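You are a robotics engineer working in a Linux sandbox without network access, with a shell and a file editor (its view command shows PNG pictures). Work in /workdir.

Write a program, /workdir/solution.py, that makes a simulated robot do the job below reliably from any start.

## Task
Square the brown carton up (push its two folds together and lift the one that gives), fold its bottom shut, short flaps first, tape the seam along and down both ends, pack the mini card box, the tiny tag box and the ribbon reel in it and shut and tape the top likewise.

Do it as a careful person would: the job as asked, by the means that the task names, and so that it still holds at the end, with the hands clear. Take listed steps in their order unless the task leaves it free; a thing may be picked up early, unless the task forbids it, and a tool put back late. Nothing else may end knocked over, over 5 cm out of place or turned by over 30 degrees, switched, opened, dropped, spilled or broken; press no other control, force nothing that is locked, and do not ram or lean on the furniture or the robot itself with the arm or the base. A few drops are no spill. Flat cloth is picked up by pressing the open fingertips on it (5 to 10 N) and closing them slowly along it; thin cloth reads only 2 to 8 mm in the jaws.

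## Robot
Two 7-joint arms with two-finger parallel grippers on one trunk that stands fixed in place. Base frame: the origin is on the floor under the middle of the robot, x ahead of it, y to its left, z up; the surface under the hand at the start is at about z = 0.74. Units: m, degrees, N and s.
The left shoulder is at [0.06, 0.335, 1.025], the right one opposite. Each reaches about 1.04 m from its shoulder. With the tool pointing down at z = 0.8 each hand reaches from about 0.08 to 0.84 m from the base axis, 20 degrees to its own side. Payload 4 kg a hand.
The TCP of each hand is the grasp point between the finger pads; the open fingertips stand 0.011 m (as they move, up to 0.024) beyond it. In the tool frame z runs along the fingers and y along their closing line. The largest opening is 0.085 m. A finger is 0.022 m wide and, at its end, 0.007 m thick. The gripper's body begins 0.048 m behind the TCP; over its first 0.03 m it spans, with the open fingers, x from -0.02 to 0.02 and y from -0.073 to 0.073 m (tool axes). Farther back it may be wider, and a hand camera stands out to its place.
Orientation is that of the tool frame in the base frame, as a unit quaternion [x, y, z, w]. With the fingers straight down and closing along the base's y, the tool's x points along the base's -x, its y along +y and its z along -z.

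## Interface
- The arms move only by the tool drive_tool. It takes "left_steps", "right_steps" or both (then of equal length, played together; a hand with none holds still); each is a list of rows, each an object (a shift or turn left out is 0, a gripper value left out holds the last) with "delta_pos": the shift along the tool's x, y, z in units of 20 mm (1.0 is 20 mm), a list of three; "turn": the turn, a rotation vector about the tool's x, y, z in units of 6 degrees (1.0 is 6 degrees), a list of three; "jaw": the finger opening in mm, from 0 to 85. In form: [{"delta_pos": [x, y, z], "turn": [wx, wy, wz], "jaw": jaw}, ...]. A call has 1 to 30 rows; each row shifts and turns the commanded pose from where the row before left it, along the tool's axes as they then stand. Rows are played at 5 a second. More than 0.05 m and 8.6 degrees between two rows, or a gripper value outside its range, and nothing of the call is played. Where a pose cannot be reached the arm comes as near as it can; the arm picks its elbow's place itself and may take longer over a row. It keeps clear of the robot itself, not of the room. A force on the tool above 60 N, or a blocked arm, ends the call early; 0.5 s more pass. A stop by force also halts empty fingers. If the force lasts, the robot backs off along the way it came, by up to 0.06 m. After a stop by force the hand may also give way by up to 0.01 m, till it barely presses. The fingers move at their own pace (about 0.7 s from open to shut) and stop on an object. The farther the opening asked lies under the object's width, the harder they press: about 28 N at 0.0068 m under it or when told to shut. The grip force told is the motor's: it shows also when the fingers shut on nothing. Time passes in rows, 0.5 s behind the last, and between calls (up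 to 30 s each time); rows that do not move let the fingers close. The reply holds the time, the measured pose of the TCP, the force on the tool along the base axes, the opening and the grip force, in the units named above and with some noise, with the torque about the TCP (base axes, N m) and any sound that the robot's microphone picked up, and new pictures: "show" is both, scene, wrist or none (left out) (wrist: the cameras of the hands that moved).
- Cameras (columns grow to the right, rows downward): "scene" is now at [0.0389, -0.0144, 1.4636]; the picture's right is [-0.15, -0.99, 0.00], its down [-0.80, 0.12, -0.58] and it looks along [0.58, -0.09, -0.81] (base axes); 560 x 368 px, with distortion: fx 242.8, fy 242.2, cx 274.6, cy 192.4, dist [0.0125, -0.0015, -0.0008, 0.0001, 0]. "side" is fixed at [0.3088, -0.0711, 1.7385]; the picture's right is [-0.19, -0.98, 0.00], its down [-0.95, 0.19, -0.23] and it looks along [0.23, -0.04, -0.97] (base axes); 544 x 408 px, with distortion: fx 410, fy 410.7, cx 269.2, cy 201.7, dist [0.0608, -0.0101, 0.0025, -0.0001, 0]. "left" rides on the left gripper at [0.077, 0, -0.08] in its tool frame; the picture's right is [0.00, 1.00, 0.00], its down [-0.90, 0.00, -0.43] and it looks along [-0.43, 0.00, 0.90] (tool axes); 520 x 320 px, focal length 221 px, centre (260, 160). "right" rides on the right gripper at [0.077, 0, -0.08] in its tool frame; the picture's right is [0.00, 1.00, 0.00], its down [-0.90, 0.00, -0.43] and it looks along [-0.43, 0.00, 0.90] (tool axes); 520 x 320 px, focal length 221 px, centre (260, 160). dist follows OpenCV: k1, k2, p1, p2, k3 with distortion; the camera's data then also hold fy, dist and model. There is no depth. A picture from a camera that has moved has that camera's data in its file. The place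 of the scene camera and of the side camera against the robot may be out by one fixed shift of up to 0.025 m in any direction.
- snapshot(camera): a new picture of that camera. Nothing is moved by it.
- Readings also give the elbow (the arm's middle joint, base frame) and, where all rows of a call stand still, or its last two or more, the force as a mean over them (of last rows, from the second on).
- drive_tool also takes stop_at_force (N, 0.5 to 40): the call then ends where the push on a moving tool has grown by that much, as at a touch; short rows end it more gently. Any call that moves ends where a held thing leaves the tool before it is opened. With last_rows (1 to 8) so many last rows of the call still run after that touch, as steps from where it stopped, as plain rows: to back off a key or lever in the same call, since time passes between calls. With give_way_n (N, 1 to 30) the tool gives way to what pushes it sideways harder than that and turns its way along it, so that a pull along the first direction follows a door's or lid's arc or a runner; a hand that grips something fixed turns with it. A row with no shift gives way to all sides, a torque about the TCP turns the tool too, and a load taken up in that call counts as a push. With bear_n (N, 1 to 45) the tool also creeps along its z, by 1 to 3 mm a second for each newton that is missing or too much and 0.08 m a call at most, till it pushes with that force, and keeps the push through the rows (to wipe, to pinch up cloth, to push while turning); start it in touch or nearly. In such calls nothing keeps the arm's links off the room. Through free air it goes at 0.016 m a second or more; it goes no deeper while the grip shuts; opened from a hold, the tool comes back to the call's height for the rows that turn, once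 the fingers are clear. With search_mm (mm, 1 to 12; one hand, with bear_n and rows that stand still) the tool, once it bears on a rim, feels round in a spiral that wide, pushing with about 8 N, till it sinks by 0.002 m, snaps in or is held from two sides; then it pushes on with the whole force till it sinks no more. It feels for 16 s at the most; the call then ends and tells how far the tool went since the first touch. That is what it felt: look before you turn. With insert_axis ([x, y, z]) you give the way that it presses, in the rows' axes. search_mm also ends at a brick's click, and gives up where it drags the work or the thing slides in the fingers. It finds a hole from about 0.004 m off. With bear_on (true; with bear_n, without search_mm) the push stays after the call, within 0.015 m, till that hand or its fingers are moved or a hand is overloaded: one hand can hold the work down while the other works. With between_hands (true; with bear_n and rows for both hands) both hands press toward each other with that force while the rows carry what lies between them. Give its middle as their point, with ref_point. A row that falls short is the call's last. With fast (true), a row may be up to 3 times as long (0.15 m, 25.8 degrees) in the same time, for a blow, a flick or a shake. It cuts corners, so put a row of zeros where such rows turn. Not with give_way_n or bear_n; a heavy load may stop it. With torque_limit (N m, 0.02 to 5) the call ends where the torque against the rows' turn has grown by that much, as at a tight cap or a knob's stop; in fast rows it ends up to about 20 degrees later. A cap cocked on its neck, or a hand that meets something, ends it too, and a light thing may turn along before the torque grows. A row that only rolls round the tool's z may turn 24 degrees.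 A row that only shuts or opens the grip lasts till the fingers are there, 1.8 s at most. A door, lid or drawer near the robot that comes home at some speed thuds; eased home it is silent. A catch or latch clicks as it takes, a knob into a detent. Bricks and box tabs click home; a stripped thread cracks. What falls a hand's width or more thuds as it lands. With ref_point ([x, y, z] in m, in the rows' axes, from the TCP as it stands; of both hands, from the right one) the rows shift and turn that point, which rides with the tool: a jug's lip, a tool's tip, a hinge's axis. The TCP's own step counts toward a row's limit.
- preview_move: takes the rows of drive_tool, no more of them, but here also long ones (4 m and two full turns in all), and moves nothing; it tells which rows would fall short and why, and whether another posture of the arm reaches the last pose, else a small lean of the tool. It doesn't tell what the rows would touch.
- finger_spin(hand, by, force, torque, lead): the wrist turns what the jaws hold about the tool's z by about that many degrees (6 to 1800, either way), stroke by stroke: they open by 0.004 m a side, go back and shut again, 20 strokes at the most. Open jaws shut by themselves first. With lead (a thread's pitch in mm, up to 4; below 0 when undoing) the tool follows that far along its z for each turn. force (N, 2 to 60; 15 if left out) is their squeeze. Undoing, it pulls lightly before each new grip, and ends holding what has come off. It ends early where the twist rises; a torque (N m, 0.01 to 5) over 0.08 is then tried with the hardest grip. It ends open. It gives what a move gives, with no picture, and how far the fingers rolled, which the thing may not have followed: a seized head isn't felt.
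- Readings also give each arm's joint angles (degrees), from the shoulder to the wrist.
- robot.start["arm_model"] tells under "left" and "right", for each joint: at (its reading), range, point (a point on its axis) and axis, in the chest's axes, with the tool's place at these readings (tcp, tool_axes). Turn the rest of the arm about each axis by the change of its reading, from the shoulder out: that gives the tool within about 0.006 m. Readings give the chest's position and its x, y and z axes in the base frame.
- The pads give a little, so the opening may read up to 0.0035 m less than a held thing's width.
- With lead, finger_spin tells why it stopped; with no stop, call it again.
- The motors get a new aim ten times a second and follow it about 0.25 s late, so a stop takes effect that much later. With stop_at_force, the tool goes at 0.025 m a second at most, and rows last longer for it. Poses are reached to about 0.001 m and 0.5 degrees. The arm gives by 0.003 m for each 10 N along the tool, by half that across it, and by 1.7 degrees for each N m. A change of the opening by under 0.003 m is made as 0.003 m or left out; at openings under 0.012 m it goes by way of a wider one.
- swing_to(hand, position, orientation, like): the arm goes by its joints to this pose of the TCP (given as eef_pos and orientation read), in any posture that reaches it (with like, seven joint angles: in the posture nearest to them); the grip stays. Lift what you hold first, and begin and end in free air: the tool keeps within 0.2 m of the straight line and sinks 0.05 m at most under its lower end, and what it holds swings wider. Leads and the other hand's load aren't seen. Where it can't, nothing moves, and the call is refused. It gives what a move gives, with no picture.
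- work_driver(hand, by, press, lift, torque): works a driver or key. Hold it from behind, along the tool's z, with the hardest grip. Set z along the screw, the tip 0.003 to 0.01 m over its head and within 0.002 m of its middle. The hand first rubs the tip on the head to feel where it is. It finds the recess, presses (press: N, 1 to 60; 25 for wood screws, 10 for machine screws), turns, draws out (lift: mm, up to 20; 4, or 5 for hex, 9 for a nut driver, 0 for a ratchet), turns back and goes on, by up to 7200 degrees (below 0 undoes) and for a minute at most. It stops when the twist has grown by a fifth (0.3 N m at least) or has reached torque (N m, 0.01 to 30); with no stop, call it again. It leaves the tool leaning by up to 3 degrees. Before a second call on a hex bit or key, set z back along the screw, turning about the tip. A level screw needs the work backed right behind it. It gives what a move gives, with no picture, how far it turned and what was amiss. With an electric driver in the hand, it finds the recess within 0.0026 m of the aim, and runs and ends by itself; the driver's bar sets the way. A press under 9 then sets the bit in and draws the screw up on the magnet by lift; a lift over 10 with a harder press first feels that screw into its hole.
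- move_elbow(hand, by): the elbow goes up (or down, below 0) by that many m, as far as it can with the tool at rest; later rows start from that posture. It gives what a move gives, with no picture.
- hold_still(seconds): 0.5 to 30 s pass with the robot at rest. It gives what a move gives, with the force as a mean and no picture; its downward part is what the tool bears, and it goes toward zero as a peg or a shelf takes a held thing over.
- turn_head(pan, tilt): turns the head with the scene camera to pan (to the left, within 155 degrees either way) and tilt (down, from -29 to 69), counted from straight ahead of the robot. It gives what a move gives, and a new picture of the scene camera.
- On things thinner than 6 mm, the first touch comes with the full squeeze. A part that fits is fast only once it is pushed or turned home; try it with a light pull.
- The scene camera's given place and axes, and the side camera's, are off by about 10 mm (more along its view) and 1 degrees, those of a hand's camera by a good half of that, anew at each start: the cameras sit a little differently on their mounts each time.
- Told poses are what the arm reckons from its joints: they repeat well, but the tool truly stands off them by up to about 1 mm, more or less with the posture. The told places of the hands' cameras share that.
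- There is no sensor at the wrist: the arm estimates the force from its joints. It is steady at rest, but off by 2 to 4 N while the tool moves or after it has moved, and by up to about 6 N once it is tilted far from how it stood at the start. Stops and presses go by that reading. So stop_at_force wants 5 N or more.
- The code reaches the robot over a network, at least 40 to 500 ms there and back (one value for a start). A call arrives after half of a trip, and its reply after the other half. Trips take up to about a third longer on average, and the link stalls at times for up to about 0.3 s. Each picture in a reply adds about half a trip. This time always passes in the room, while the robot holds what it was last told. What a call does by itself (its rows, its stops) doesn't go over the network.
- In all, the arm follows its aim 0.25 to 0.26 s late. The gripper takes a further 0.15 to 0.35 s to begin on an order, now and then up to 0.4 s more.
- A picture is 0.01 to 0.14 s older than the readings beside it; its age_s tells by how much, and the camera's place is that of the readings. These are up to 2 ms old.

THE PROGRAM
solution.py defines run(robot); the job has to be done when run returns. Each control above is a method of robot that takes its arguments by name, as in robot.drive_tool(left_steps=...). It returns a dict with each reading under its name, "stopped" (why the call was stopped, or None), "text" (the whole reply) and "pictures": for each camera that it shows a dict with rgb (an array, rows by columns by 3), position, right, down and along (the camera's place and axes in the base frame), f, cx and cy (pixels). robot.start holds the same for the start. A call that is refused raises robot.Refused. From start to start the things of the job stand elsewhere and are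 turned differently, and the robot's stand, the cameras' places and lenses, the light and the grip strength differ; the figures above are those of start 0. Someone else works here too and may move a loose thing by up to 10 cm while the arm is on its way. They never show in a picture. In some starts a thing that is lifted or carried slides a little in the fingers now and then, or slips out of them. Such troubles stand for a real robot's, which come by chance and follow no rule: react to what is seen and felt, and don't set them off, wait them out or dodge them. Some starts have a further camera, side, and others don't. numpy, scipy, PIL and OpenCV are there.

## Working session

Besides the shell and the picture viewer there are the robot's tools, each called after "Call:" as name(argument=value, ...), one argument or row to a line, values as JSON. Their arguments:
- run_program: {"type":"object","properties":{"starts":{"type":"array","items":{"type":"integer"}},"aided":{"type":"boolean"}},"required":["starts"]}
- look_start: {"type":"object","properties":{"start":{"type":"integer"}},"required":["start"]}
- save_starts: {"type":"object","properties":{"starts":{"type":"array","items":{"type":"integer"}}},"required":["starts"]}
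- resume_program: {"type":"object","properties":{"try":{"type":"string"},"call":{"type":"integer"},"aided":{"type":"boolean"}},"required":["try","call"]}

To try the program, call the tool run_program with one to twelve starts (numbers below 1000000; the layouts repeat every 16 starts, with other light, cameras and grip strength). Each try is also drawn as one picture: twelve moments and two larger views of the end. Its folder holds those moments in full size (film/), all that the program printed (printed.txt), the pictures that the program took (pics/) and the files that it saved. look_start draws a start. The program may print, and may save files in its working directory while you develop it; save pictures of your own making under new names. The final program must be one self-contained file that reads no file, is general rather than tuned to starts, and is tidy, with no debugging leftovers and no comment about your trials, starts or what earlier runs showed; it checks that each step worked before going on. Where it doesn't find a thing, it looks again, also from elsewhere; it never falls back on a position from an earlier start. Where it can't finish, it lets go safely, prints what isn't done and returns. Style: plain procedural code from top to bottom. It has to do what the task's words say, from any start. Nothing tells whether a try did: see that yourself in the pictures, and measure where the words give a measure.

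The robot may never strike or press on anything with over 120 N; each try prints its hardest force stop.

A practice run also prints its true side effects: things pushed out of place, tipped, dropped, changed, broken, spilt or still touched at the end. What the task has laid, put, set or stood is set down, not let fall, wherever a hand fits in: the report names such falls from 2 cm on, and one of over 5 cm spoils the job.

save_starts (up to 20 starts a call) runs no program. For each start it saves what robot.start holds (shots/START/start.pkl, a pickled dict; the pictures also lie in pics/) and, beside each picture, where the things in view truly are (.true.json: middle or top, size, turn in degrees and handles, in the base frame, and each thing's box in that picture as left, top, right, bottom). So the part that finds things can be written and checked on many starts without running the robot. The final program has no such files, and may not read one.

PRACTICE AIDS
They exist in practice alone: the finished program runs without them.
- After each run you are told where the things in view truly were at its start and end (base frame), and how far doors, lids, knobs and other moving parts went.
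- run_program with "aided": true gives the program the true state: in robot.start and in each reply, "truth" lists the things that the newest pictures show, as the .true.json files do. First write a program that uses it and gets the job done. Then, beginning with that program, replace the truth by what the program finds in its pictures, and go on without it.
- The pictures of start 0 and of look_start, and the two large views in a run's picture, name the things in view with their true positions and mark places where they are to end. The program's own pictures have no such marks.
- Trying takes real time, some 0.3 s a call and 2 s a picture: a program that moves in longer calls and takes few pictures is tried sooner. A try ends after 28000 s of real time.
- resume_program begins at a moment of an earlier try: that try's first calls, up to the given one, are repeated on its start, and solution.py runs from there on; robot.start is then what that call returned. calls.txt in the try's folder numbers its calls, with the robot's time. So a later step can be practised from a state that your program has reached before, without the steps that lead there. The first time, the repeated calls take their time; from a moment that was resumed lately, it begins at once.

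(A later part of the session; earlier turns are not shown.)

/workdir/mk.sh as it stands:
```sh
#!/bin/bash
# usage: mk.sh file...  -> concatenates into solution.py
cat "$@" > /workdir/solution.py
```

View /workdir/runs/062_start495/film.png

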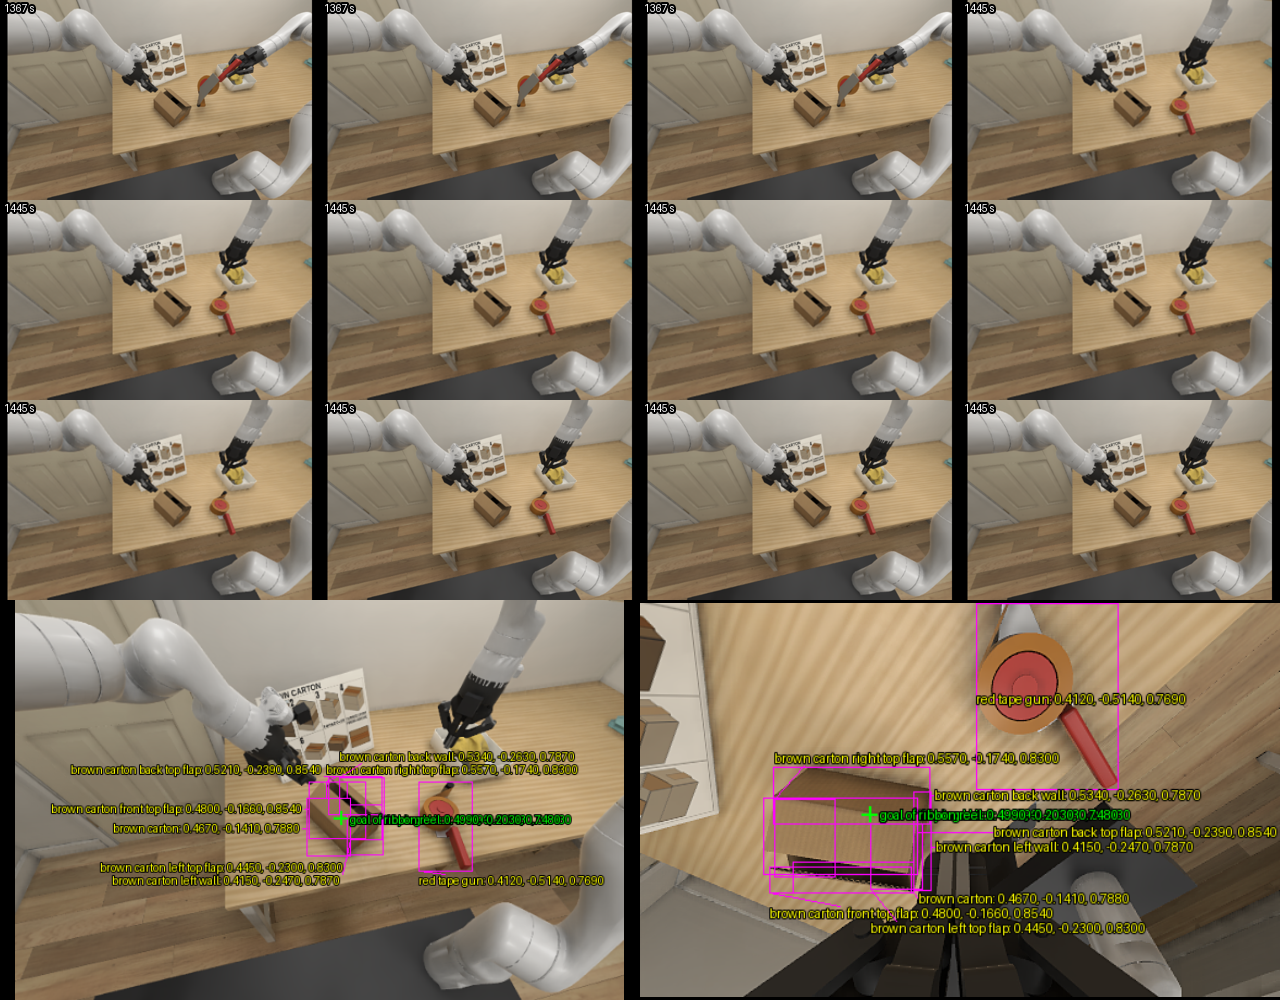

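```bash
cd /workdir; ./mk.sh p1_move.py p2a.py p2b.py p3_job.py; python3 unused.py; diff old/ctx16b/solution.py solution.py; awk '{ if (length($0) > m) m = length($0) } END { print "longest line", m }' solution.py; mkdir -p old/ctx17; cp p1_move.py p2a.py p2b.py p3_job.py solution.py old/ctx17/
```

```text
unused top []
search unused {'score'}
2106 lines; long []
1727c1727,1729
<     move("right", *gun_leaving(home)[::-1], shifted(rising[-1], 0.04 * UP), step=0.03, turn=6)
---
>     move("right", *gun_leaving(home)[::-1], step=0.03, turn=6)
>     if move("right", rising[-1], step=0.008, feel=10):  # It has slid and stands too steeply on its nose to sink over.
>         rising = [shifted(pose, -0.08 * grasp[1][:, 0]) for pose in (*rising, between(aimed("right"), rising[-1], 0.4))]
longest line 135
```

Call:
run_program(
  starts=[497,499,502,507,496,498,500,501,503,504,506,511],
)

```text
start 497: the program ran to its end; ended at 1316 s after 433 calls; force stops 0; side effects: none; picture: runs/063_start497/film.png
truly, at the start (base frame, m): brown carton middle [0.572, -0.017, 0.742], turned -87.0 degrees; mini card box middle [0.491, 0.164, 0.756], turned 138.0 degrees; brown carton inside top [0.532, -0.019, 0.811], turned -87.0 degrees; tiny tag box middle [0.384, 0.0, 0.754], turned 97.0 degrees; ribbon reel middle [0.677, 0.122, 0.753], turned 163.0 degrees; brown carton back bottom flap middle [0.499, -0.156, 0.75], turned to 0.0 degrees (shut 90.0, open 0.0); brown carton back wall middle [0.579, -0.151, 0.75], turned to 178.0 degrees (shut 90.0, open 0.0); brown carton back top flap middle [0.659, -0.147, 0.75], turned to 0.0 degrees (shut 90.0, open 0.0); brown carton front bottom flap middle [0.492, -0.021, 0.742], turned to 0.0 degrees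 (shut 90.0, open 0.0); red tape gun middle [0.539, -0.456, 0.769], turned -25.0 degrees; brown carton left bottom flap middle [0.494, 0.007, 0.748], turned to 0.0 degrees (shut 90.0, open 0.0); brown carton left wall middle [0.57, 0.011, 0.748], turned to 2.0 degrees (shut 90.0, open 0.0); brown carton front top flap middle [0.652, -0.012, 0.742], turned to 0.0 degrees (shut 90.0, open 0.0); brown carton left top flap middle [0.647, 0.015, 0.748], turned to 0.0 degrees (shut 90.0, open 0.0)
truly, at the end (base frame, m): brown carton middle [0.465, -0.144, 0.787], turned 26.0 degrees; mini card box middle [0.559, -0.184, 0.763], turned 117.0 degrees; brown carton inside top [0.496, -0.206, 0.748], turned 26.0 degrees; tiny tag box middle [0.44, -0.243, 0.761], turned 117.0 degrees; ribbon reel middle [0.5, -0.215, 0.756], turned 144.0 degrees; red tape gun middle [0.543, -0.458, 0.769], turned -25.0 degrees
truly, parts that move: brown carton back bottom flap turns from 90 (shut) to 0 (open) degrees: 0 at the start, -0.4 to 90.4 on the way, 90 at the end; brown carton back wall turns from 90 (shut) to 0 (open) degrees: 178 at the start, 45 to 178 on the way, 90.8 at the end; brown carton back top flap turns from 90 (shut) to 0 (open) degrees: 0 at the start, -50.7 to 90.3 on the way, 90.2 at the end; brown carton front bottom flap turns from 90 (shut) to 0 (open) degrees: 0 at the start, -1.5 to 90.4 on the way, 90 at the end; brown carton left bottom flap turns from 90 (shut) to 0 (open) degrees: 0 at the start, 0 to 139.5 on the way, 89.7 at the end; brown carton left wall turns from 90 (shut) to 0 (open) degrees: 2 at the start, 2 to 135 on the way, 89.2 at the end; brown carton front top flap turns from 90 (shut) to 0 (open) degrees: 0 at the start, -44.7 to 90.4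 on the way, 90.4 at the end; brown carton left top flap turns from 90 (shut) to 0 (open) degrees: 0 at the start, 0 to 140.9 on the way, 90 at the end

start 499: the program ran to its end; ended at 1523 s after 461 calls; force stops 0; side effects: none; picture: runs/063_start499/film.png
truly, at the start (base frame, m): mini card box middle [0.583, 0.125, 0.756], turned -124.0 degrees; brown carton inside top [0.483, -0.132, 0.811], turned -103.0 degrees; tiny tag box middle [0.589, 0.014, 0.754], turned 173.0 degrees; ribbon reel middle [0.68, 0.147, 0.753], turned 22.0 degrees; brown carton back wall middle [0.492, -0.272, 0.75], turned to 178.0 degrees (shut 90.0, open 0.0); brown carton back bottom flap middle [0.414, -0.254, 0.75], turned to 0.0 degrees (shut 90.0, open 0.0); brown carton back top flap middle [0.57, -0.29, 0.75], turned to 0.0 degrees (shut 90.0, open 0.0); brown carton front bottom flap middle [0.444, -0.122, 0.742], turned to 0.0 degrees (shut 90.0, open 0.0); brown carton left wall middle [0.528, -0.113, 0.748], turned to 2.0 degrees (shut 90.0, open 0.0); brown carton left bottom flap middle [0.454, -0.096, 0.748], turned to 0.0 degrees (shut 90.0, open 0.0); brown carton front top flap middle [0.6, -0.158, 0.742], turned to 0.0 degrees (shut 90.0, open 0.0); brown carton left top flap middle [0.602, -0.13, 0.748], turned to 0.0 degrees (shut 90.0, open 0.0); red tape gun middle [0.511, -0.479, 0.769], turned 0.0 degrees; carton leaflet middle [0.836, -0.19, 0.873], turned -90.0 degrees
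truly, at the end (base frame, m): brown carton middle [0.46, -0.145, 0.787], turned 27.0 degrees; mini card box middle [0.555, -0.183, 0.763], turned -63.0 degrees; brown carton inside top [0.491, -0.207, 0.748], turned 27.0 degrees; tiny tag box middle [0.439, -0.244, 0.761], turned -59.0 degrees; ribbon reel middle [0.496, -0.215, 0.756], turned 2.0 degrees; red tape gun middle [0.516, -0.478, 0.769], turned 0.0 degrees
truly, parts that move: brown carton back wall turns from 90 (shut) to 0 (open) degrees: 178 at the start, 45 to 178 on the way, 91.6 at the end; brown carton back bottom flap turns from 90 (shut) to 0 (open) degrees: 0 at the start, -1.4 to 90.4 on the way, 90 at the end; brown carton back top flap turns from 90 (shut) to 0 (open) degrees: 0 at the start, -51.4 to 90.4 on the way, 90.2 at the end; brown carton front bottom flap turns from 90 (shut) to 0 (open) degrees: 0 at the start, -1.5 to 90.4 on the way, 90 at the end; brown carton left wall turns from 90 (shut) to 0 (open) degrees: 2 at the start, 2 to 135 on the way, 88.4 at the end; brown carton left bottom flap turns from 90 (shut) to 0 (open) degrees: 0 at the start, 0 to 149.6 on the way, 89.7 at the end; brown carton front top flap turns from 90 (shut) to 0 (open) degrees: 0 at the start, -44.9 to 90.4 on the way, 90.4 at the end; brown carton left top flap turns from 90 (shut) to 0 (open) degrees: 0 at the start, 0 to 140.8 on the way, 90 at the end

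start 502: the program ran to its end; ended at 1578 s after 507 calls; force stops 0; side effects: none; picture: runs/063_start502/film.png
truly, at the start (base frame, m): brown carton middle [0.523, -0.221, 0.742], turned -106.0 degrees; mini card box middle [0.501, 0.018, 0.756], turned 145.0 degrees; brown carton inside top [0.485, -0.21, 0.811], turned -106.0 degrees; tiny tag box middle [0.38, -0.046, 0.754], turned 50.0 degrees; ribbon reel middle [0.638, -0.084, 0.753], turned 81.0 degrees; brown carton back wall middle [0.486, -0.35, 0.75], turned to 178.0 degrees (shut 90.0, open 0.0); brown carton left bottom flap middle [0.457, -0.173, 0.748], turned to 0.0 degrees (shut 90.0, open 0.0); brown carton back bottom flap middle [0.409, -0.329, 0.75], turned to 0.0 degrees (shut 90.0, open 0.0); brown carton back top flap middle [0.563, -0.372, 0.75], turned to 0.0 degrees (shut 90.0, open 0.0); brown carton front bottom flap middle [0.446, -0.199, 0.742], turned to 0.0 degrees (shut 90.0, open 0.0); red tape gun middle [0.612, -0.534, 0.769], turned -2.0 degrees; brown carton left wall middle [0.531, -0.194, 0.748], turned to 2.0 degrees (shut 90.0, open 0.0); brown carton front top flap middle [0.6, -0.243, 0.742], turned to 0.0 degrees (shut 90.0, open 0.0); brown carton left top flap middle [0.604, -0.215, 0.748], turned to 0.0 degrees (shut 90.0, open 0.0)
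truly, at the end (base frame, m): brown carton middle [0.468, -0.144, 0.787], turned 25.0 degrees; mini card box middle [0.562, -0.184, 0.763], turned 116.0 degrees; brown carton inside top [0.498, -0.206, 0.748], turned 25.0 degrees; tiny tag box middle [0.444, -0.243, 0.761], turned 119.0 degrees; ribbon reel middle [0.502, -0.212, 0.757], turned 61.0 degrees; red tape gun middle [0.614, -0.535, 0.769], turned -2.0 degrees
truly, parts that move: brown carton back wall turns from 90 (shut) to 0 (open) degrees: 178 at the start, 45 to 178 on the way, 91.6 at the end; brown carton left bottom flap turns from 90 (shut) to 0 (open) degrees: 0 at the start, 0 to 150.3 on the way, 89.7 at the end; brown carton back bottom flap turns from 90 (shut) to 0 (open) degrees: 0 at the start, -2.8 to 90.5 on the way, 90 at the end; brown carton back top flap turns from 90 (shut) to 0 (open) degrees: 0 at the start, -51 to 90.3 on the way, 90.2 at the end; brown carton front bottom flap turns from 90 (shut) to 0 (open) degrees: 0 at the start, -1.5 to 90.4 on the way, 90 at the end; brown carton left wall turns from 90 (shut) to 0 (open) degrees: 2 at the start, 2 to 135 on the way, 88.4 at the end; brown carton front top flap turns from 90 (shut) to 0 (open) degrees: 0 at the start, -45.2 to 90.4 on the way, 90.4 at the end; brown carton left top flap turns from 90 (shut) to 0 (open) degrees: 0 at the start, 0 to 140.8 on the way, 90 at the end
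pack: the mini card box has slipped out of the fingers

start 507: the program ran to its end; ended at 1505 s after 461 calls; force stops 0; side effects: none; picture: runs/063_start507/film.png
truly, at the start (base frame, m): brown carton middle [0.502, -0.164, 0.742], turned -100.0 degrees; mini card box middle [0.521, 0.003, 0.756], turned -85.0 degrees; brown carton inside top [0.463, -0.157, 0.811], turned -100.0 degrees; tiny tag box middle [0.622, 0.082, 0.754], turned -178.0 degrees; ribbon reel middle [0.635, -0.028, 0.753], turned 131.0 degrees; brown carton back wall middle [0.478, -0.296, 0.75], turned to 178.0 degrees (shut 90.0, open 0.0); brown carton back bottom flap middle [0.4, -0.282, 0.75], turned to 0.0 degrees (shut 90.0, open 0.0); brown carton back top flap middle [0.557, -0.311, 0.75], turned to 0.0 degrees (shut 90.0, open 0.0); brown carton left wall middle [0.507, -0.136, 0.748], turned to 2.0 degrees (shut 90.0, open 0.0); brown carton front bottom flap middle [0.424, -0.149, 0.742], turned to 0.0 degrees (shut 90.0, open 0.0); brown carton left bottom flap middle [0.432, -0.123, 0.748], turned to 0.0 degrees (shut 90.0, open 0.0); brown carton front top flap middle [0.581, -0.178, 0.742], turned to 0.0 degrees (shut 90.0, open 0.0); brown carton left top flap middle [0.582, -0.15, 0.748], turned to 0.0 degrees (shut 90.0, open 0.0); red tape gun middle [0.571, -0.515, 0.769], turned -5.0 degrees; carton leaflet middle [0.83, -0.191, 0.873], turned -83.0 degrees
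truly, at the end (base frame, m): brown carton middle [0.462, -0.141, 0.787], turned 26.0 degrees; mini card box middle [0.558, -0.18, 0.763], turned -62.0 degrees; brown carton inside top [0.493, -0.203, 0.748], turned 26.0 degrees; tiny tag box middle [0.439, -0.242, 0.761], turned -61.0 degrees; ribbon reel middle [0.498, -0.211, 0.756], turned 110.0 degrees; red tape gun middle [0.574, -0.516, 0.769], turned -5.0 degrees
truly, parts that move: brown carton back wall turns from 90 (shut) to 0 (open) degrees: 178 at the start, 45 to 178 on the way, 91.6 at the end; brown carton back bottom flap turns from 90 (shut) to 0 (open) degrees: 0 at the start, -0.4 to 90.5 on the way, 90 at the end; brown carton back top flap turns from 90 (shut) to 0 (open) degrees: 0 at the start, -50.6 to 90.3 on the way, 90.2 at the end; brown carton left wall turns from 90 (shut) to 0 (open) degrees: 2 at the start, 2 to 135 on the way, 88.4 at the end; brown carton front bottom flap turns from 90 (shut) to 0 (open) degrees: 0 at the start, -1.5 to 90.4 on the way, 90 at the end; brown carton left bottom flap turns from 90 (shut) to 0 (open) degrees: 0 at the start, 0 to 143.1 on the way, 89.7 at the end; brown carton front top flap turns from 90 (shut) to 0 (open) degrees: 0 at the start, -44.6 to 90.4 on the way, 90.4 at the end; brown carton left top flap turns from 90 (shut) to 0 (open) degrees: 0 at the start, 0 to 140.8 on the way, 90 at the end

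start 496: the program ran to its end; ended at 1561 s after 485 calls; force stops 0; side effects: none; picture: runs/063_start496/film.png
truly, at the start (base frame, m): brown carton middle [0.481, -0.077, 0.742], turned -83.0 degrees; mini card box middle [0.633, 0.079, 0.756], turned 9.0 degrees; brown carton inside top [0.442, -0.082, 0.811], turned -83.0 degrees; tiny tag box middle [0.503, 0.1, 0.754], turned 144.0 degrees; ribbon reel middle [0.764, 0.078, 0.753], turned -167.0 degrees; brown carton back bottom flap middle [0.417, -0.22, 0.75], turned to 0.0 degrees (shut 90.0, open 0.0); brown carton back wall middle [0.497, -0.211, 0.75], turned to 178.0 degrees (shut 90.0, open 0.0); brown carton front bottom flap middle [0.401, -0.086, 0.742], turned to 0.0 degrees (shut 90.0, open 0.0); brown carton left bottom flap middle [0.402, -0.059, 0.748], turned to 0.0 degrees (shut 90.0, open 0.0); brown carton left wall middle [0.478, -0.05, 0.748], turned to 2.0 degrees (shut 90.0, open 0.0); brown carton back top flap middle [0.576, -0.202, 0.75], turned to 0.0 degrees (shut 90.0, open 0.0); brown carton front top flap middle [0.56, -0.068, 0.742], turned to 0.0 degrees (shut 90.0, open 0.0); brown carton left top flap middle [0.553, -0.041, 0.748], turned to 0.0 degrees (shut 90.0, open 0.0)
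truly, at the end (base frame, m): brown carton middle [0.471, -0.139, 0.787], turned 26.0 degrees; mini card box middle [0.564, -0.181, 0.763], turned 116.0 degrees; brown carton inside top [0.501, -0.201, 0.748], turned 26.0 degrees; tiny tag box middle [0.448, -0.235, 0.761], turned 121.0 degrees; ribbon reel middle [0.505, -0.208, 0.756], turned 89.0 degrees; red tape gun middle [0.547, -0.519, 0.769], turned 7.0 degrees
truly, parts that move: brown carton back bottom flap turns from 90 (shut) to 0 (open) degrees: 0 at the start, -0.8 to 90.4 on the way, 90 at the end; brown carton back wall turns from 90 (shut) to 0 (open) degrees: 178 at the start, 45 to 178 on the way, 91.5 at the end; brown carton front bottom flap turns from 90 (shut) to 0 (open) degrees: 0 at the start, -1.5 to 90.4 on the way, 90 at the end; brown carton left bottom flap turns from 90 (shut) to 0 (open) degrees: 0 at the start, 0 to 140.9 on the way, 89.7 at the end; brown carton left wall turns from 90 (shut) to 0 (open) degrees: 2 at the start, 2 to 135 on the way, 88.5 at the end; brown carton back top flap turns from 90 (shut) to 0 (open) degrees: 0 at the start, -50.3 to 90.3 on the way, 90.2 at the end; brown carton front top flap turns from 90 (shut) to 0 (open) degrees: 0 at the start, -44.8 to 90.4 on the way, 90.4 at the end; brown carton left top flap turns from 90 (shut) to 0 (open) degrees: 0 at the start, 0 to 140.8 on the way, 90 at the end
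pack: the ribbon reel has been moved

start 498: the program ran to its end; ended at 1393 s after 465 calls; force stops 0; side effects: none; picture: runs/063_start498/film.png
truly, at the start (base frame, m): brown carton middle [0.425, -0.06, 0.742], turned -102.0 degrees; mini card box middle [0.477, 0.156, 0.756], turned -95.0 degrees; brown carton inside top [0.387, -0.053, 0.811], turned -102.0 degrees; tiny tag box middle [0.382, 0.115, 0.754], turned 128.0 degrees; ribbon reel middle [0.593, 0.057, 0.753], turned -128.0 degrees; brown carton back top flap middle [0.477, -0.209, 0.75], turned to 0.0 degrees (shut 90.0, open 0.0); brown carton front top flap middle [0.504, -0.077, 0.742], turned to 0.0 degrees (shut 90.0, open 0.0); brown carton left top flap middle [0.506, -0.049, 0.748], turned to 0.0 degrees (shut 90.0, open 0.0); brown carton back wall middle [0.398, -0.193, 0.75], turned to 178.0 degrees (shut 90.0, open 0.0); brown carton left wall middle [0.431, -0.033, 0.748], turned to 2.0 degrees (shut 90.0, open 0.0); brown carton back bottom flap middle [0.32, -0.177, 0.75], turned to 0.0 degrees (shut 90.0, open 0.0); carton leaflet middle [0.793, -0.139, 0.873], turned -88.0 degrees; red tape gun middle [0.462, -0.389, 0.769], turned 16.0 degrees; brown carton front bottom flap middle [0.347, -0.044, 0.742], turned to 0.0 degrees (shut 90.0, open 0.0); brown carton left bottom flap middle [0.356, -0.018, 0.748], turned to 0.0 degrees (shut 90.0, open 0.0)
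truly, at the end (base frame, m): brown carton middle [0.452, -0.113, 0.787], turned 29.0 degrees; mini card box middle [0.549, -0.147, 0.763], turned -61.0 degrees; brown carton inside top [0.486, -0.173, 0.748], turned 29.0 degrees; tiny tag box middle [0.434, -0.214, 0.761], turned 124.0 degrees; ribbon reel middle [0.492, -0.181, 0.756], turned -142.0 degrees; red tape gun middle [0.467, -0.389, 0.769], turned 16.0 degrees
truly, parts that move: brown carton back top flap turns from 90 (shut) to 0 (open) degrees: 0 at the start, -50.1 to 90.4 on the way, 90.2 at the end; brown carton front top flap turns from 90 (shut) to 0 (open) degrees: 0 at the start, -45.5 to 90.4 on the way, 90.4 at the end; brown carton left top flap turns from 90 (shut) to 0 (open) degrees: 0 at the start, 0 to 140.9 on the way, 90 at the end; brown carton back wall turns from 90 (shut) to 0 (open) degrees: 178 at the start, 45 to 178 on the way, 91.6 at the end; brown carton left wall turns from 90 (shut) to 0 (open) degrees: 2 at the start, 2 to 135 on the way, 88.4 at the end; brown carton back bottom flap turns from 90 (shut) to 0 (open) degrees: 0 at the start, -0.4 to 90.4 on the way, 90 at the end; brown carton front bottom flap turns from 90 (shut) to 0 (open) degrees: 0 at the start, -1.5 to 90.4 on the way, 90 at the end; brown carton left bottom flap turns from 90 (shut) to 0 (open) degrees: 0 at the start, 0 to 143.8 on the way, 89.7 at the end
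tape_seam: the tape gun has slipped out of the fingers

start 500: the program ran to its end; ended at 1380 s after 468 calls; force stops 0; side effects: none; picture: runs/063_start500/film.png
truly, at the start (base frame, m): brown carton middle [0.496, -0.151, 0.742], turned -90.0 degrees; mini card box middle [0.635, 0.071, 0.756], turned 21.0 degrees; brown carton inside top [0.456, -0.151, 0.811], turned -90.0 degrees; tiny tag box middle [0.327, 0.001, 0.754], turned -179.0 degrees; ribbon reel middle [0.493, 0.04, 0.753], turned -120.0 degrees; brown carton back wall middle [0.496, -0.286, 0.75], turned to 178.0 degrees (shut 90.0, open 0.0); brown carton back bottom flap middle [0.416, -0.286, 0.75], turned to 0.0 degrees (shut 90.0, open 0.0); brown carton back top flap middle [0.576, -0.286, 0.75], turned to 0.0 degrees (shut 90.0, open 0.0); brown carton front bottom flap middle [0.416, -0.151, 0.742], turned to 0.0 degrees (shut 90.0, open 0.0); brown carton left top flap middle [0.572, -0.123, 0.748], turned to 0.0 degrees (shut 90.0, open 0.0); brown carton left wall middle [0.496, -0.123, 0.748], turned to 2.0 degrees (shut 90.0, open 0.0); brown carton left bottom flap middle [0.419, -0.123, 0.748], turned to 0.0 degrees (shut 90.0, open 0.0); red tape gun middle [0.448, -0.507, 0.769], turned 23.0 degrees; brown carton front top flap middle [0.576, -0.151, 0.742], turned to 0.0 degrees (shut 90.0, open 0.0); carton leaflet middle [0.823, -0.16, 0.873], turned -88.0 degrees
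truly, at the end (base frame, m): brown carton middle [0.459, -0.141, 0.787], turned 27.0 degrees; mini card box middle [0.553, -0.18, 0.763], turned 118.0 degrees; brown carton inside top [0.49, -0.203, 0.748], turned 27.0 degrees; tiny tag box middle [0.435, -0.24, 0.761], turned -62.0 degrees; ribbon reel middle [0.496, -0.212, 0.757], turned -139.0 degrees; red tape gun middle [0.453, -0.505, 0.769], turned 23.0 degrees
truly, parts that move: brown carton back wall turns from 90 (shut) to 0 (open) degrees: 178 at the start, 45 to 178 on the way, 91.5 at the end; brown carton back bottom flap turns from 90 (shut) to 0 (open) degrees: 0 at the start, -0.6 to 90.4 on the way, 90 at the end; brown carton back top flap turns from 90 (shut) to 0 (open) degrees: 0 at the start, -50.9 to 90.3 on the way, 90.2 at the end; brown carton front bottom flap turns from 90 (shut) to 0 (open) degrees: 0 at the start, -1.5 to 90.4 on the way, 90 at the end; brown carton left top flap turns from 90 (shut) to 0 (open) degrees: 0 at the start, 0 to 140.8 on the way, 90 at the end; brown carton left wall turns from 90 (shut) to 0 (open) degrees: 2 at the start, 2 to 135 on the way, 88.5 at the end; brown carton left bottom flap turns from 90 (shut) to 0 (open) degrees: 0 at the start, 0 to 141.5 on the way, 89.7 at the end; brown carton front top flap turns from 90 (shut) to 0 (open) degrees: 0 at the start, -43.6 to 90.4 on the way, 90.4 at the end

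start 501: the program ran to its end; ended at 1738 s after 588 calls; force stops 0; side effects: none; picture: runs/063_start501/film.png
truly, at the start (base frame, m): brown carton middle [0.559, -0.2, 0.742], turned -96.0 degrees; mini card box middle [0.574, 0.035, 0.756], turned 119.0 degrees; brown carton inside top [0.519, -0.195, 0.811], turned -96.0 degrees; tiny tag box middle [0.694, 0.056, 0.754], turned -52.0 degrees; ribbon reel middle [0.376, -0.049, 0.753], turned -87.0 degrees; red tape gun middle [0.552, -0.499, 0.769], turned -16.0 degrees; brown carton back top flap middle [0.624, -0.342, 0.75], turned to 0.0 degrees (shut 90.0, open 0.0); brown carton back wall middle [0.545, -0.334, 0.75], turned to 178.0 degrees (shut 90.0, open 0.0); brown carton back bottom flap middle [0.465, -0.325, 0.75], turned to 0.0 degrees (shut 90.0, open 0.0); brown carton front top flap middle [0.638, -0.208, 0.742], turned to 0.0 degrees (shut 90.0, open 0.0); brown carton left top flap middle [0.637, -0.18, 0.748], turned to 0.0 degrees (shut 90.0, open 0.0); brown carton left wall middle [0.562, -0.172, 0.748], turned to 2.0 degrees (shut 90.0, open 0.0); brown carton front bottom flap middle [0.479, -0.191, 0.742], turned to 0.0 degrees (shut 90.0, open 0.0); brown carton left bottom flap middle [0.486, -0.164, 0.748], turned to 0.0 degrees (shut 90.0, open 0.0); carton leaflet middle [0.892, -0.152, 0.873], turned -94.0 degrees
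truly, at the end (base frame, m): brown carton middle [0.474, -0.119, 0.787], turned 19.0 degrees; mini card box middle [0.564, -0.172, 0.763], turned 111.0 degrees; brown carton inside top [0.496, -0.185, 0.748], turned 19.0 degrees; tiny tag box middle [0.438, -0.222, 0.761], turned -69.0 degrees; ribbon reel middle [0.501, -0.197, 0.756], turned -113.0 degrees; red tape gun middle [0.557, -0.501, 0.769], turned -16.0 degrees
truly, parts that move: brown carton back top flap turns from 90 (shut) to 0 (open) degrees: 0 at the start, -50 to 90.3 on the way, 90.2 at the end; brown carton back wall turns from 90 (shut) to 0 (open) degrees: 178 at the start, 45 to 178 on the way, 91.6 at the end; brown carton back bottom flap turns from 90 (shut) to 0 (open) degrees: 0 at the start, -1.2 to 90.4 on the way, 90 at the end; brown carton front top flap turns from 90 (shut) to 0 (open) degrees: 0 at the start, -44.2 to 90.4 on the way, 90.4 at the end; brown carton left top flap turns from 90 (shut) to 0 (open) degrees: 0 at the start, 0 to 141 on the way, 90 at the end; brown carton left wall turns from 90 (shut) to 0 (open) degrees: 2 at the start, 2 to 135 on the way, 88.4 at the end; brown carton front bottom flap turns from 90 (shut) to 0 (open) degrees: 0 at the start, -1.5 to 90.4 on the way, 90 at the end; brown carton left bottom flap turns from 90 (shut) to 0 (open) degrees: 0 at the start, 0 to 153.1 on the way, 89.7 at the end
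pack: the ribbon reel has been moved
tape_seam: the tape gun has slipped out of the fingers
return_gun: the fingers didn't close on the tape gun
return_gun: the fingers didn't close on the tape gun

start 503: the program ran to its end; ended at 437 s after 128 calls; force stops 0; side effects: none; picture: runs/063_start503/film.png
truly, at the start (base frame, m): brown carton middle [0.41, -0.111, 0.742], turned -85.0 degrees; mini card box middle [0.454, 0.067, 0.756], turned 16.0 degrees; brown carton inside top [0.371, -0.114, 0.811], turned -85.0 degrees; tiny tag box middle [0.328, 0.102, 0.754], turned 166.0 degrees; ribbon reel middle [0.526, 0.162, 0.753], turned -142.0 degrees; brown carton back top flap middle [0.503, -0.237, 0.75], turned to 0.0 degrees (shut 90.0, open 0.0); brown carton back wall middle [0.423, -0.245, 0.75], turned to 178.0 degrees (shut 90.0, open 0.0); brown carton front top flap middle [0.49, -0.103, 0.742], turned to 0.0 degrees (shut 90.0, open 0.0); brown carton left top flap middle [0.484, -0.076, 0.748], turned to 0.0 degrees (shut 90.0, open 0.0); brown carton left wall middle [0.408, -0.083, 0.748], turned to 2.0 degrees (shut 90.0, open 0.0); brown carton back bottom flap middle [0.344, -0.252, 0.75], turned to 0.0 degrees (shut 90.0, open 0.0); carton leaflet middle [0.699, -0.041, 0.873], turned -94.0 degrees; brown carton front bottom flap middle [0.331, -0.118, 0.742], turned to 0.0 degrees (shut 90.0, open 0.0); brown carton left bottom flap middle [0.332, -0.09, 0.748], turned to 0.0 degrees (shut 90.0, open 0.0); red tape gun middle [0.411, -0.478, 0.769], turned -19.0 degrees
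truly, at the end (base frame, m): brown carton middle [0.41, -0.111, 0.742], turned -85.0 degrees; mini card box middle [0.412, 0.031, 0.756], turned 16.0 degrees; brown carton inside top [0.371, -0.114, 0.811], turned -85.0 degrees; tiny tag box middle [0.328, 0.102, 0.754], turned 166.0 degrees; ribbon reel middle [0.526, 0.162, 0.753], turned -142.0 degrees; red tape gun middle [0.411, -0.478, 0.769], turned -19.0 degrees; yellow t-shirt middle [0.614, -0.717, 0.777], its own corners (two of the hem, then the upper outer ends) [[0.628, -0.765, 0.745], [0.568, -0.748, 0.746], [0.527, -0.719, 0.745], [0.627, -0.682, 0.746]], the middle of its top edge [0.568, -0.735, 0.791], 18% lying open; t-shirt basket middle [0.602, -0.72, 0.772], turned 0.0 degrees
truly, parts that move: brown carton back top flap turns from 90 (shut) to 0 (open) degrees: 0 at the start, 0 to 0 on the way, 0 at the end; brown carton back wall turns from 90 (shut) to 0 (open) degrees: 178 at the start, 178 to 178 on the way, 178 at the end; brown carton front top flap turns from 90 (shut) to 0 (open) degrees: 0 at the start, 0 to 0 on the way, 0 at the end; brown carton left top flap turns from 90 (shut) to 0 (open) degrees: 0 at the start, 0 to 0 on the way, 0 at the end; brown carton left wall turns from 90 (shut) to 0 (open) degrees: 2 at the start, 2 to 2 on the way, 2 at the end; brown carton back bottom flap turns from 90 (shut) to 0 (open) degrees: 0 at the start, 0 to 0 on the way, 0 at the end; brown carton front bottom flap turns from 90 (shut) to 0 (open) degrees: 0 at the start, 0 to 0 on the way, 0 at the end; brown carton left bottom flap turns from 90 (shut) to 0 (open) degrees: 0 at the start, 0 to 0 on the way, 0 at the end
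square: something lies beside a fold
square: something lies beside a fold
square: something lies beside a fold
square: something lies beside a fold
square: something lies beside a fold
square: something lies beside a fold
square: something lies beside a fold
Given up: square failed 7 times. Not done: square the carton up, shut and tape its bottom, pack the three things, shut and tape its top.

start 504: the program ran to its end; ended at 1416 s after 459 calls; force stops 0; side effects: none; picture: runs/063_start504/film.png
truly, at the start (base frame, m): brown carton middle [0.427, 0.005, 0.742], turned -97.0 degrees; mini card box middle [0.566, 0.169, 0.756], turned -73.0 degrees; brown carton inside top [0.388, 0.01, 0.811], turned -97.0 degrees; tiny tag box middle [0.295, 0.215, 0.754], turned 57.0 degrees; ribbon reel middle [0.29, 0.118, 0.753], turned -162.0 degrees; brown carton back top flap middle [0.49, -0.139, 0.75], turned to 0.0 degrees (shut 90.0, open 0.0); brown carton back wall middle [0.411, -0.129, 0.75], turned to 178.0 degrees (shut 90.0, open 0.0); brown carton front top flap middle [0.506, -0.005, 0.742], turned to 0.0 degrees (shut 90.0, open 0.0); brown carton left top flap middle [0.506, 0.023, 0.748], turned to 0.0 degrees (shut 90.0, open 0.0); red tape gun middle [0.497, -0.329, 0.769], turned 17.0 degrees; brown carton left wall middle [0.43, 0.032, 0.748], turned to 2.0 degrees (shut 90.0, open 0.0); brown carton back bottom flap middle [0.331, -0.12, 0.75], turned to 0.0 degrees (shut 90.0, open 0.0); carton leaflet middle [0.82, -0.036, 0.873], turned -78.0 degrees; brown carton front bottom flap middle [0.347, 0.014, 0.742], turned to 0.0 degrees (shut 90.0, open 0.0); brown carton left bottom flap middle [0.355, 0.041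, 0.748], turned to 0.0 degrees (shut 90.0, open 0.0)
truly, at the end (base frame, m): brown carton middle [0.431, -0.067, 0.787], turned 35.0 degrees; mini card box middle [0.529, -0.092, 0.763], turned -55.0 degrees; brown carton inside top [0.47, -0.124, 0.748], turned 35.0 degrees; tiny tag box middle [0.424, -0.169, 0.761], turned 129.0 degrees; ribbon reel middle [0.477, -0.132, 0.757], turned -81.0 degrees; yellow t-shirt middle [0.664, -0.667, 0.777], its own corners (two of the hem, then the upper outer ends) [[0.678, -0.716, 0.745], [0.618, -0.698, 0.746], [0.577, -0.669, 0.745], [0.677, -0.632, 0.746]], the middle of its top edge [0.618, -0.685, 0.791], 18% lying open; t-shirt basket middle [0.652, -0.67, 0.772], turned 0.0 degrees
truly, parts that move: brown carton back top flap turns from 90 (shut) to 0 (open) degrees: 0 at the start, -50.3 to 90.3 on the way, 90.2 at the end; brown carton back wall turns from 90 (shut) to 0 (open) degrees: 178 at the start, 45 to 178 on the way, 91.5 at the end; brown carton front top flap turns from 90 (shut) to 0 (open) degrees: 0 at the start, -44.1 to 90.4 on the way, 90.4 at the end; brown carton left top flap turns from 90 (shut) to 0 (open) degrees: 0 at the start, 0 to 140.9 on the way, 90 at the end; brown carton left wall turns from 90 (shut) to 0 (open) degrees: 2 at the start, 2 to 135 on the way, 88.5 at the end; brown carton back bottom flap turns from 90 (shut) to 0 (open) degrees: 0 at the start, -1.1 to 90.4 on the way, 90 at the end; brown carton front bottom flap turns from 90 (shut) to 0 (open) degrees: 0 at the start, -1.5 to 90.4 on the way, 90 at the end; brown carton left bottom flap turns from 90 (shut) to 0 (open) degrees: 0 at the start, 0 to 150.5 on the way, 89.7 at the end

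start 506: the program ran to its end; ended at 1415 s after 474 calls; force stops 0; side effects: none; picture: runs/063_start506/film.png
truly, at the start (base frame, m): brown carton middle [0.35, -0.141, 0.742], turned -105.0 degrees; mini card box middle [0.457, 0.054, 0.756], turned 99.0 degrees; brown carton inside top [0.311, -0.131, 0.811], turned -105.0 degrees; tiny tag box middle [0.327, 0.035, 0.754], turned 113.0 degrees; ribbon reel middle [0.627, 0.104, 0.753], turned 5.0 degrees; brown carton back top flap middle [0.393, -0.291, 0.75], turned to 0.0 degrees (shut 90.0, open 0.0); brown carton back wall middle [0.316, -0.271, 0.75], turned to 178.0 degrees (shut 90.0, open 0.0); brown carton front top flap middle [0.427, -0.161, 0.742], turned to 0.0 degrees (shut 90.0, open 0.0); carton leaflet middle [0.702, -0.199, 0.873], turned -85.0 degrees; brown carton left top flap middle [0.43, -0.133, 0.748], turned to 0.0 degrees (shut 90.0, open 0.0); red tape gun middle [0.402, -0.506, 0.769], turned 13.0 degrees; brown carton left wall middle [0.357, -0.114, 0.748], turned to 2.0 degrees (shut 90.0, open 0.0); brown carton back bottom flap middle [0.238, -0.251, 0.75], turned to 0.0 degrees (shut 90.0, open 0.0); brown carton front bottom flap middle [0.272, -0.12, 0.742], turned to 0.0 degrees (shut 90.0, open 0.0); brown carton left bottom flap middle [0.283, -0.095, 0.748], turned to 0.0 degrees (shut 90.0, open 0.0)
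truly, at the end (base frame, m): brown carton middle [0.399, -0.09, 0.787], turned 32.0 degrees; mini card box middle [0.496, -0.12, 0.763], turned 122.0 degrees; brown carton inside top [0.436, -0.149, 0.748], turned 32.0 degrees; tiny tag box middle [0.383, -0.189, 0.761], turned 123.0 degrees; ribbon reel middle [0.439, -0.156, 0.757], turned -10.0 degrees; red tape gun middle [0.411, -0.508, 0.769], turned 15.0 degrees; yellow t-shirt middle [0.614, -0.767, 0.777], its own corners (two of the hem, then the upper outer ends) [[0.628, -0.815, 0.745], [0.568, -0.798, 0.746], [0.527, -0.769, 0.745], [0.627, -0.732, 0.746]], the middle of its top edge [0.568, -0.785, 0.791], 18% lying open; t-shirt basket middle [0.602, -0.77, 0.772], turned 0.0 degrees
truly, parts that move: brown carton back top flap turns from 90 (shut) to 0 (open) degrees: 0 at the start, -51.5 to 90.4 on the way, 90.2 at the end; brown carton back wall turns from 90 (shut) to 0 (open) degrees: 178 at the start, 45 to 178 on the way, 90.7 at the end; brown carton front top flap turns from 90 (shut) to 0 (open) degrees: 0 at the start, -45.6 to 90.4 on the way, 90.4 at the end; brown carton left top flap turns from 90 (shut) to 0 (open) degrees: 0 at the start, 0 to 140.9 on the way, 90 at the end; brown carton left wall turns from 90 (shut) to 0 (open) degrees: 2 at the start, 2 to 135 on the way, 89.3 at the end; brown carton back bottom flap turns from 90 (shut) to 0 (open) degrees: 0 at the start, -0.3 to 90.4 on the way, 90 at the end; brown carton front bottom flap turns from 90 (shut) to 0 (open) degrees: 0 at the start, -1.5 to 90.5 on the way, 90 at the end; brown carton left bottom flap turns from 90 (shut) to 0 (open) degrees: 0 at the start, 0 to 137.3 on the way, 89.7 at the end

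start 511: the program ran to its end; ended at 1416 s after 478 calls; force stops 0; side effects: none; picture: runs/063_start511/film.png
truly, at the start (base frame, m): brown carton middle [0.502, -0.161, 0.742], turned -112.0 degrees; mini card box middle [0.484, 0.086, 0.756], turned 90.0 degrees; brown carton inside top [0.465, -0.146, 0.811], turned -112.0 degrees; tiny tag box middle [0.373, 0.076, 0.754], turned -65.0 degrees; ribbon reel middle [0.676, 0.113, 0.753], turned 144.0 degrees; brown carton back wall middle [0.45, -0.286, 0.75], turned to 178.0 degrees (shut 90.0, open 0.0); brown carton back top flap middle [0.524, -0.316, 0.75], turned to 0.0 degrees (shut 90.0, open 0.0); brown carton back bottom flap middle [0.376, -0.255, 0.75], turned to 0.0 degrees (shut 90.0, open 0.0); red tape gun middle [0.485, -0.491, 0.769], turned -8.0 degrees; brown carton front top flap middle [0.576, -0.191, 0.742], turned to 0.0 degrees (shut 90.0, open 0.0); brown carton left wall middle [0.512, -0.135, 0.748], turned to 2.0 degrees (shut 90.0, open 0.0); brown carton front bottom flap middle [0.428, -0.13, 0.742], turned to 0.0 degrees (shut 90.0, open 0.0); brown carton left top flap middle [0.583, -0.164, 0.748], turned to 0.0 degrees (shut 90.0, open 0.0); brown carton left bottom flap middle [0.442, -0.106, 0.748], turned to 0.0 degrees (shut 90.0, open 0.0)
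truly, at the end (base frame, m): brown carton middle [0.47, -0.143, 0.787], turned 25.0 degrees; mini card box middle [0.562, -0.185, 0.763], turned 117.0 degrees; brown carton inside top [0.499, -0.206, 0.748], turned 25.0 degrees; tiny tag box middle [0.442, -0.239, 0.761], turned -61.0 degrees; ribbon reel middle [0.503, -0.214, 0.757], turned 124.0 degrees; red tape gun middle [0.494, -0.495, 0.769], turned -7.0 degrees
truly, parts that move: brown carton back wall turns from 90 (shut) to 0 (open) degrees: 178 at the start, 45 to 178 on the way, 91.4 at the end; brown carton back top flap turns from 90 (shut) to 0 (open) degrees: 0 at the start, -50.6 to 90.4 on the way, 90.2 at the end; brown carton back bottom flap turns from 90 (shut) to 0 (open) degrees: 0 at the start, -1.1 to 90.4 on the way, 90 at the end; brown carton front top flap turns from 90 (shut) to 0 (open) degrees: 0 at the start, -44.5 to 90.4 on the way, 90.4 at the end; brown carton left wall turns from 90 (shut) to 0 (open) degrees: 2 at the start, 2 to 135 on the way, 88.6 at the end; brown carton front bottom flap turns from 90 (shut) to 0 (open) degrees: 0 at the start, -1.5 to 90.4 on the way, 90 at the end; brown carton left top flap turns from 90 (shut) to 0 (open) degrees: 0 at the start, 0 to 140.8 on the way, 90 at the end; brown carton left bottom flap turns from 90 (shut) to 0 (open) degrees: 0 at the start, 0 to 142.4 on the way, 89.7 at the end
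tape_seam: the tape gun has slipped out of the fingers
```

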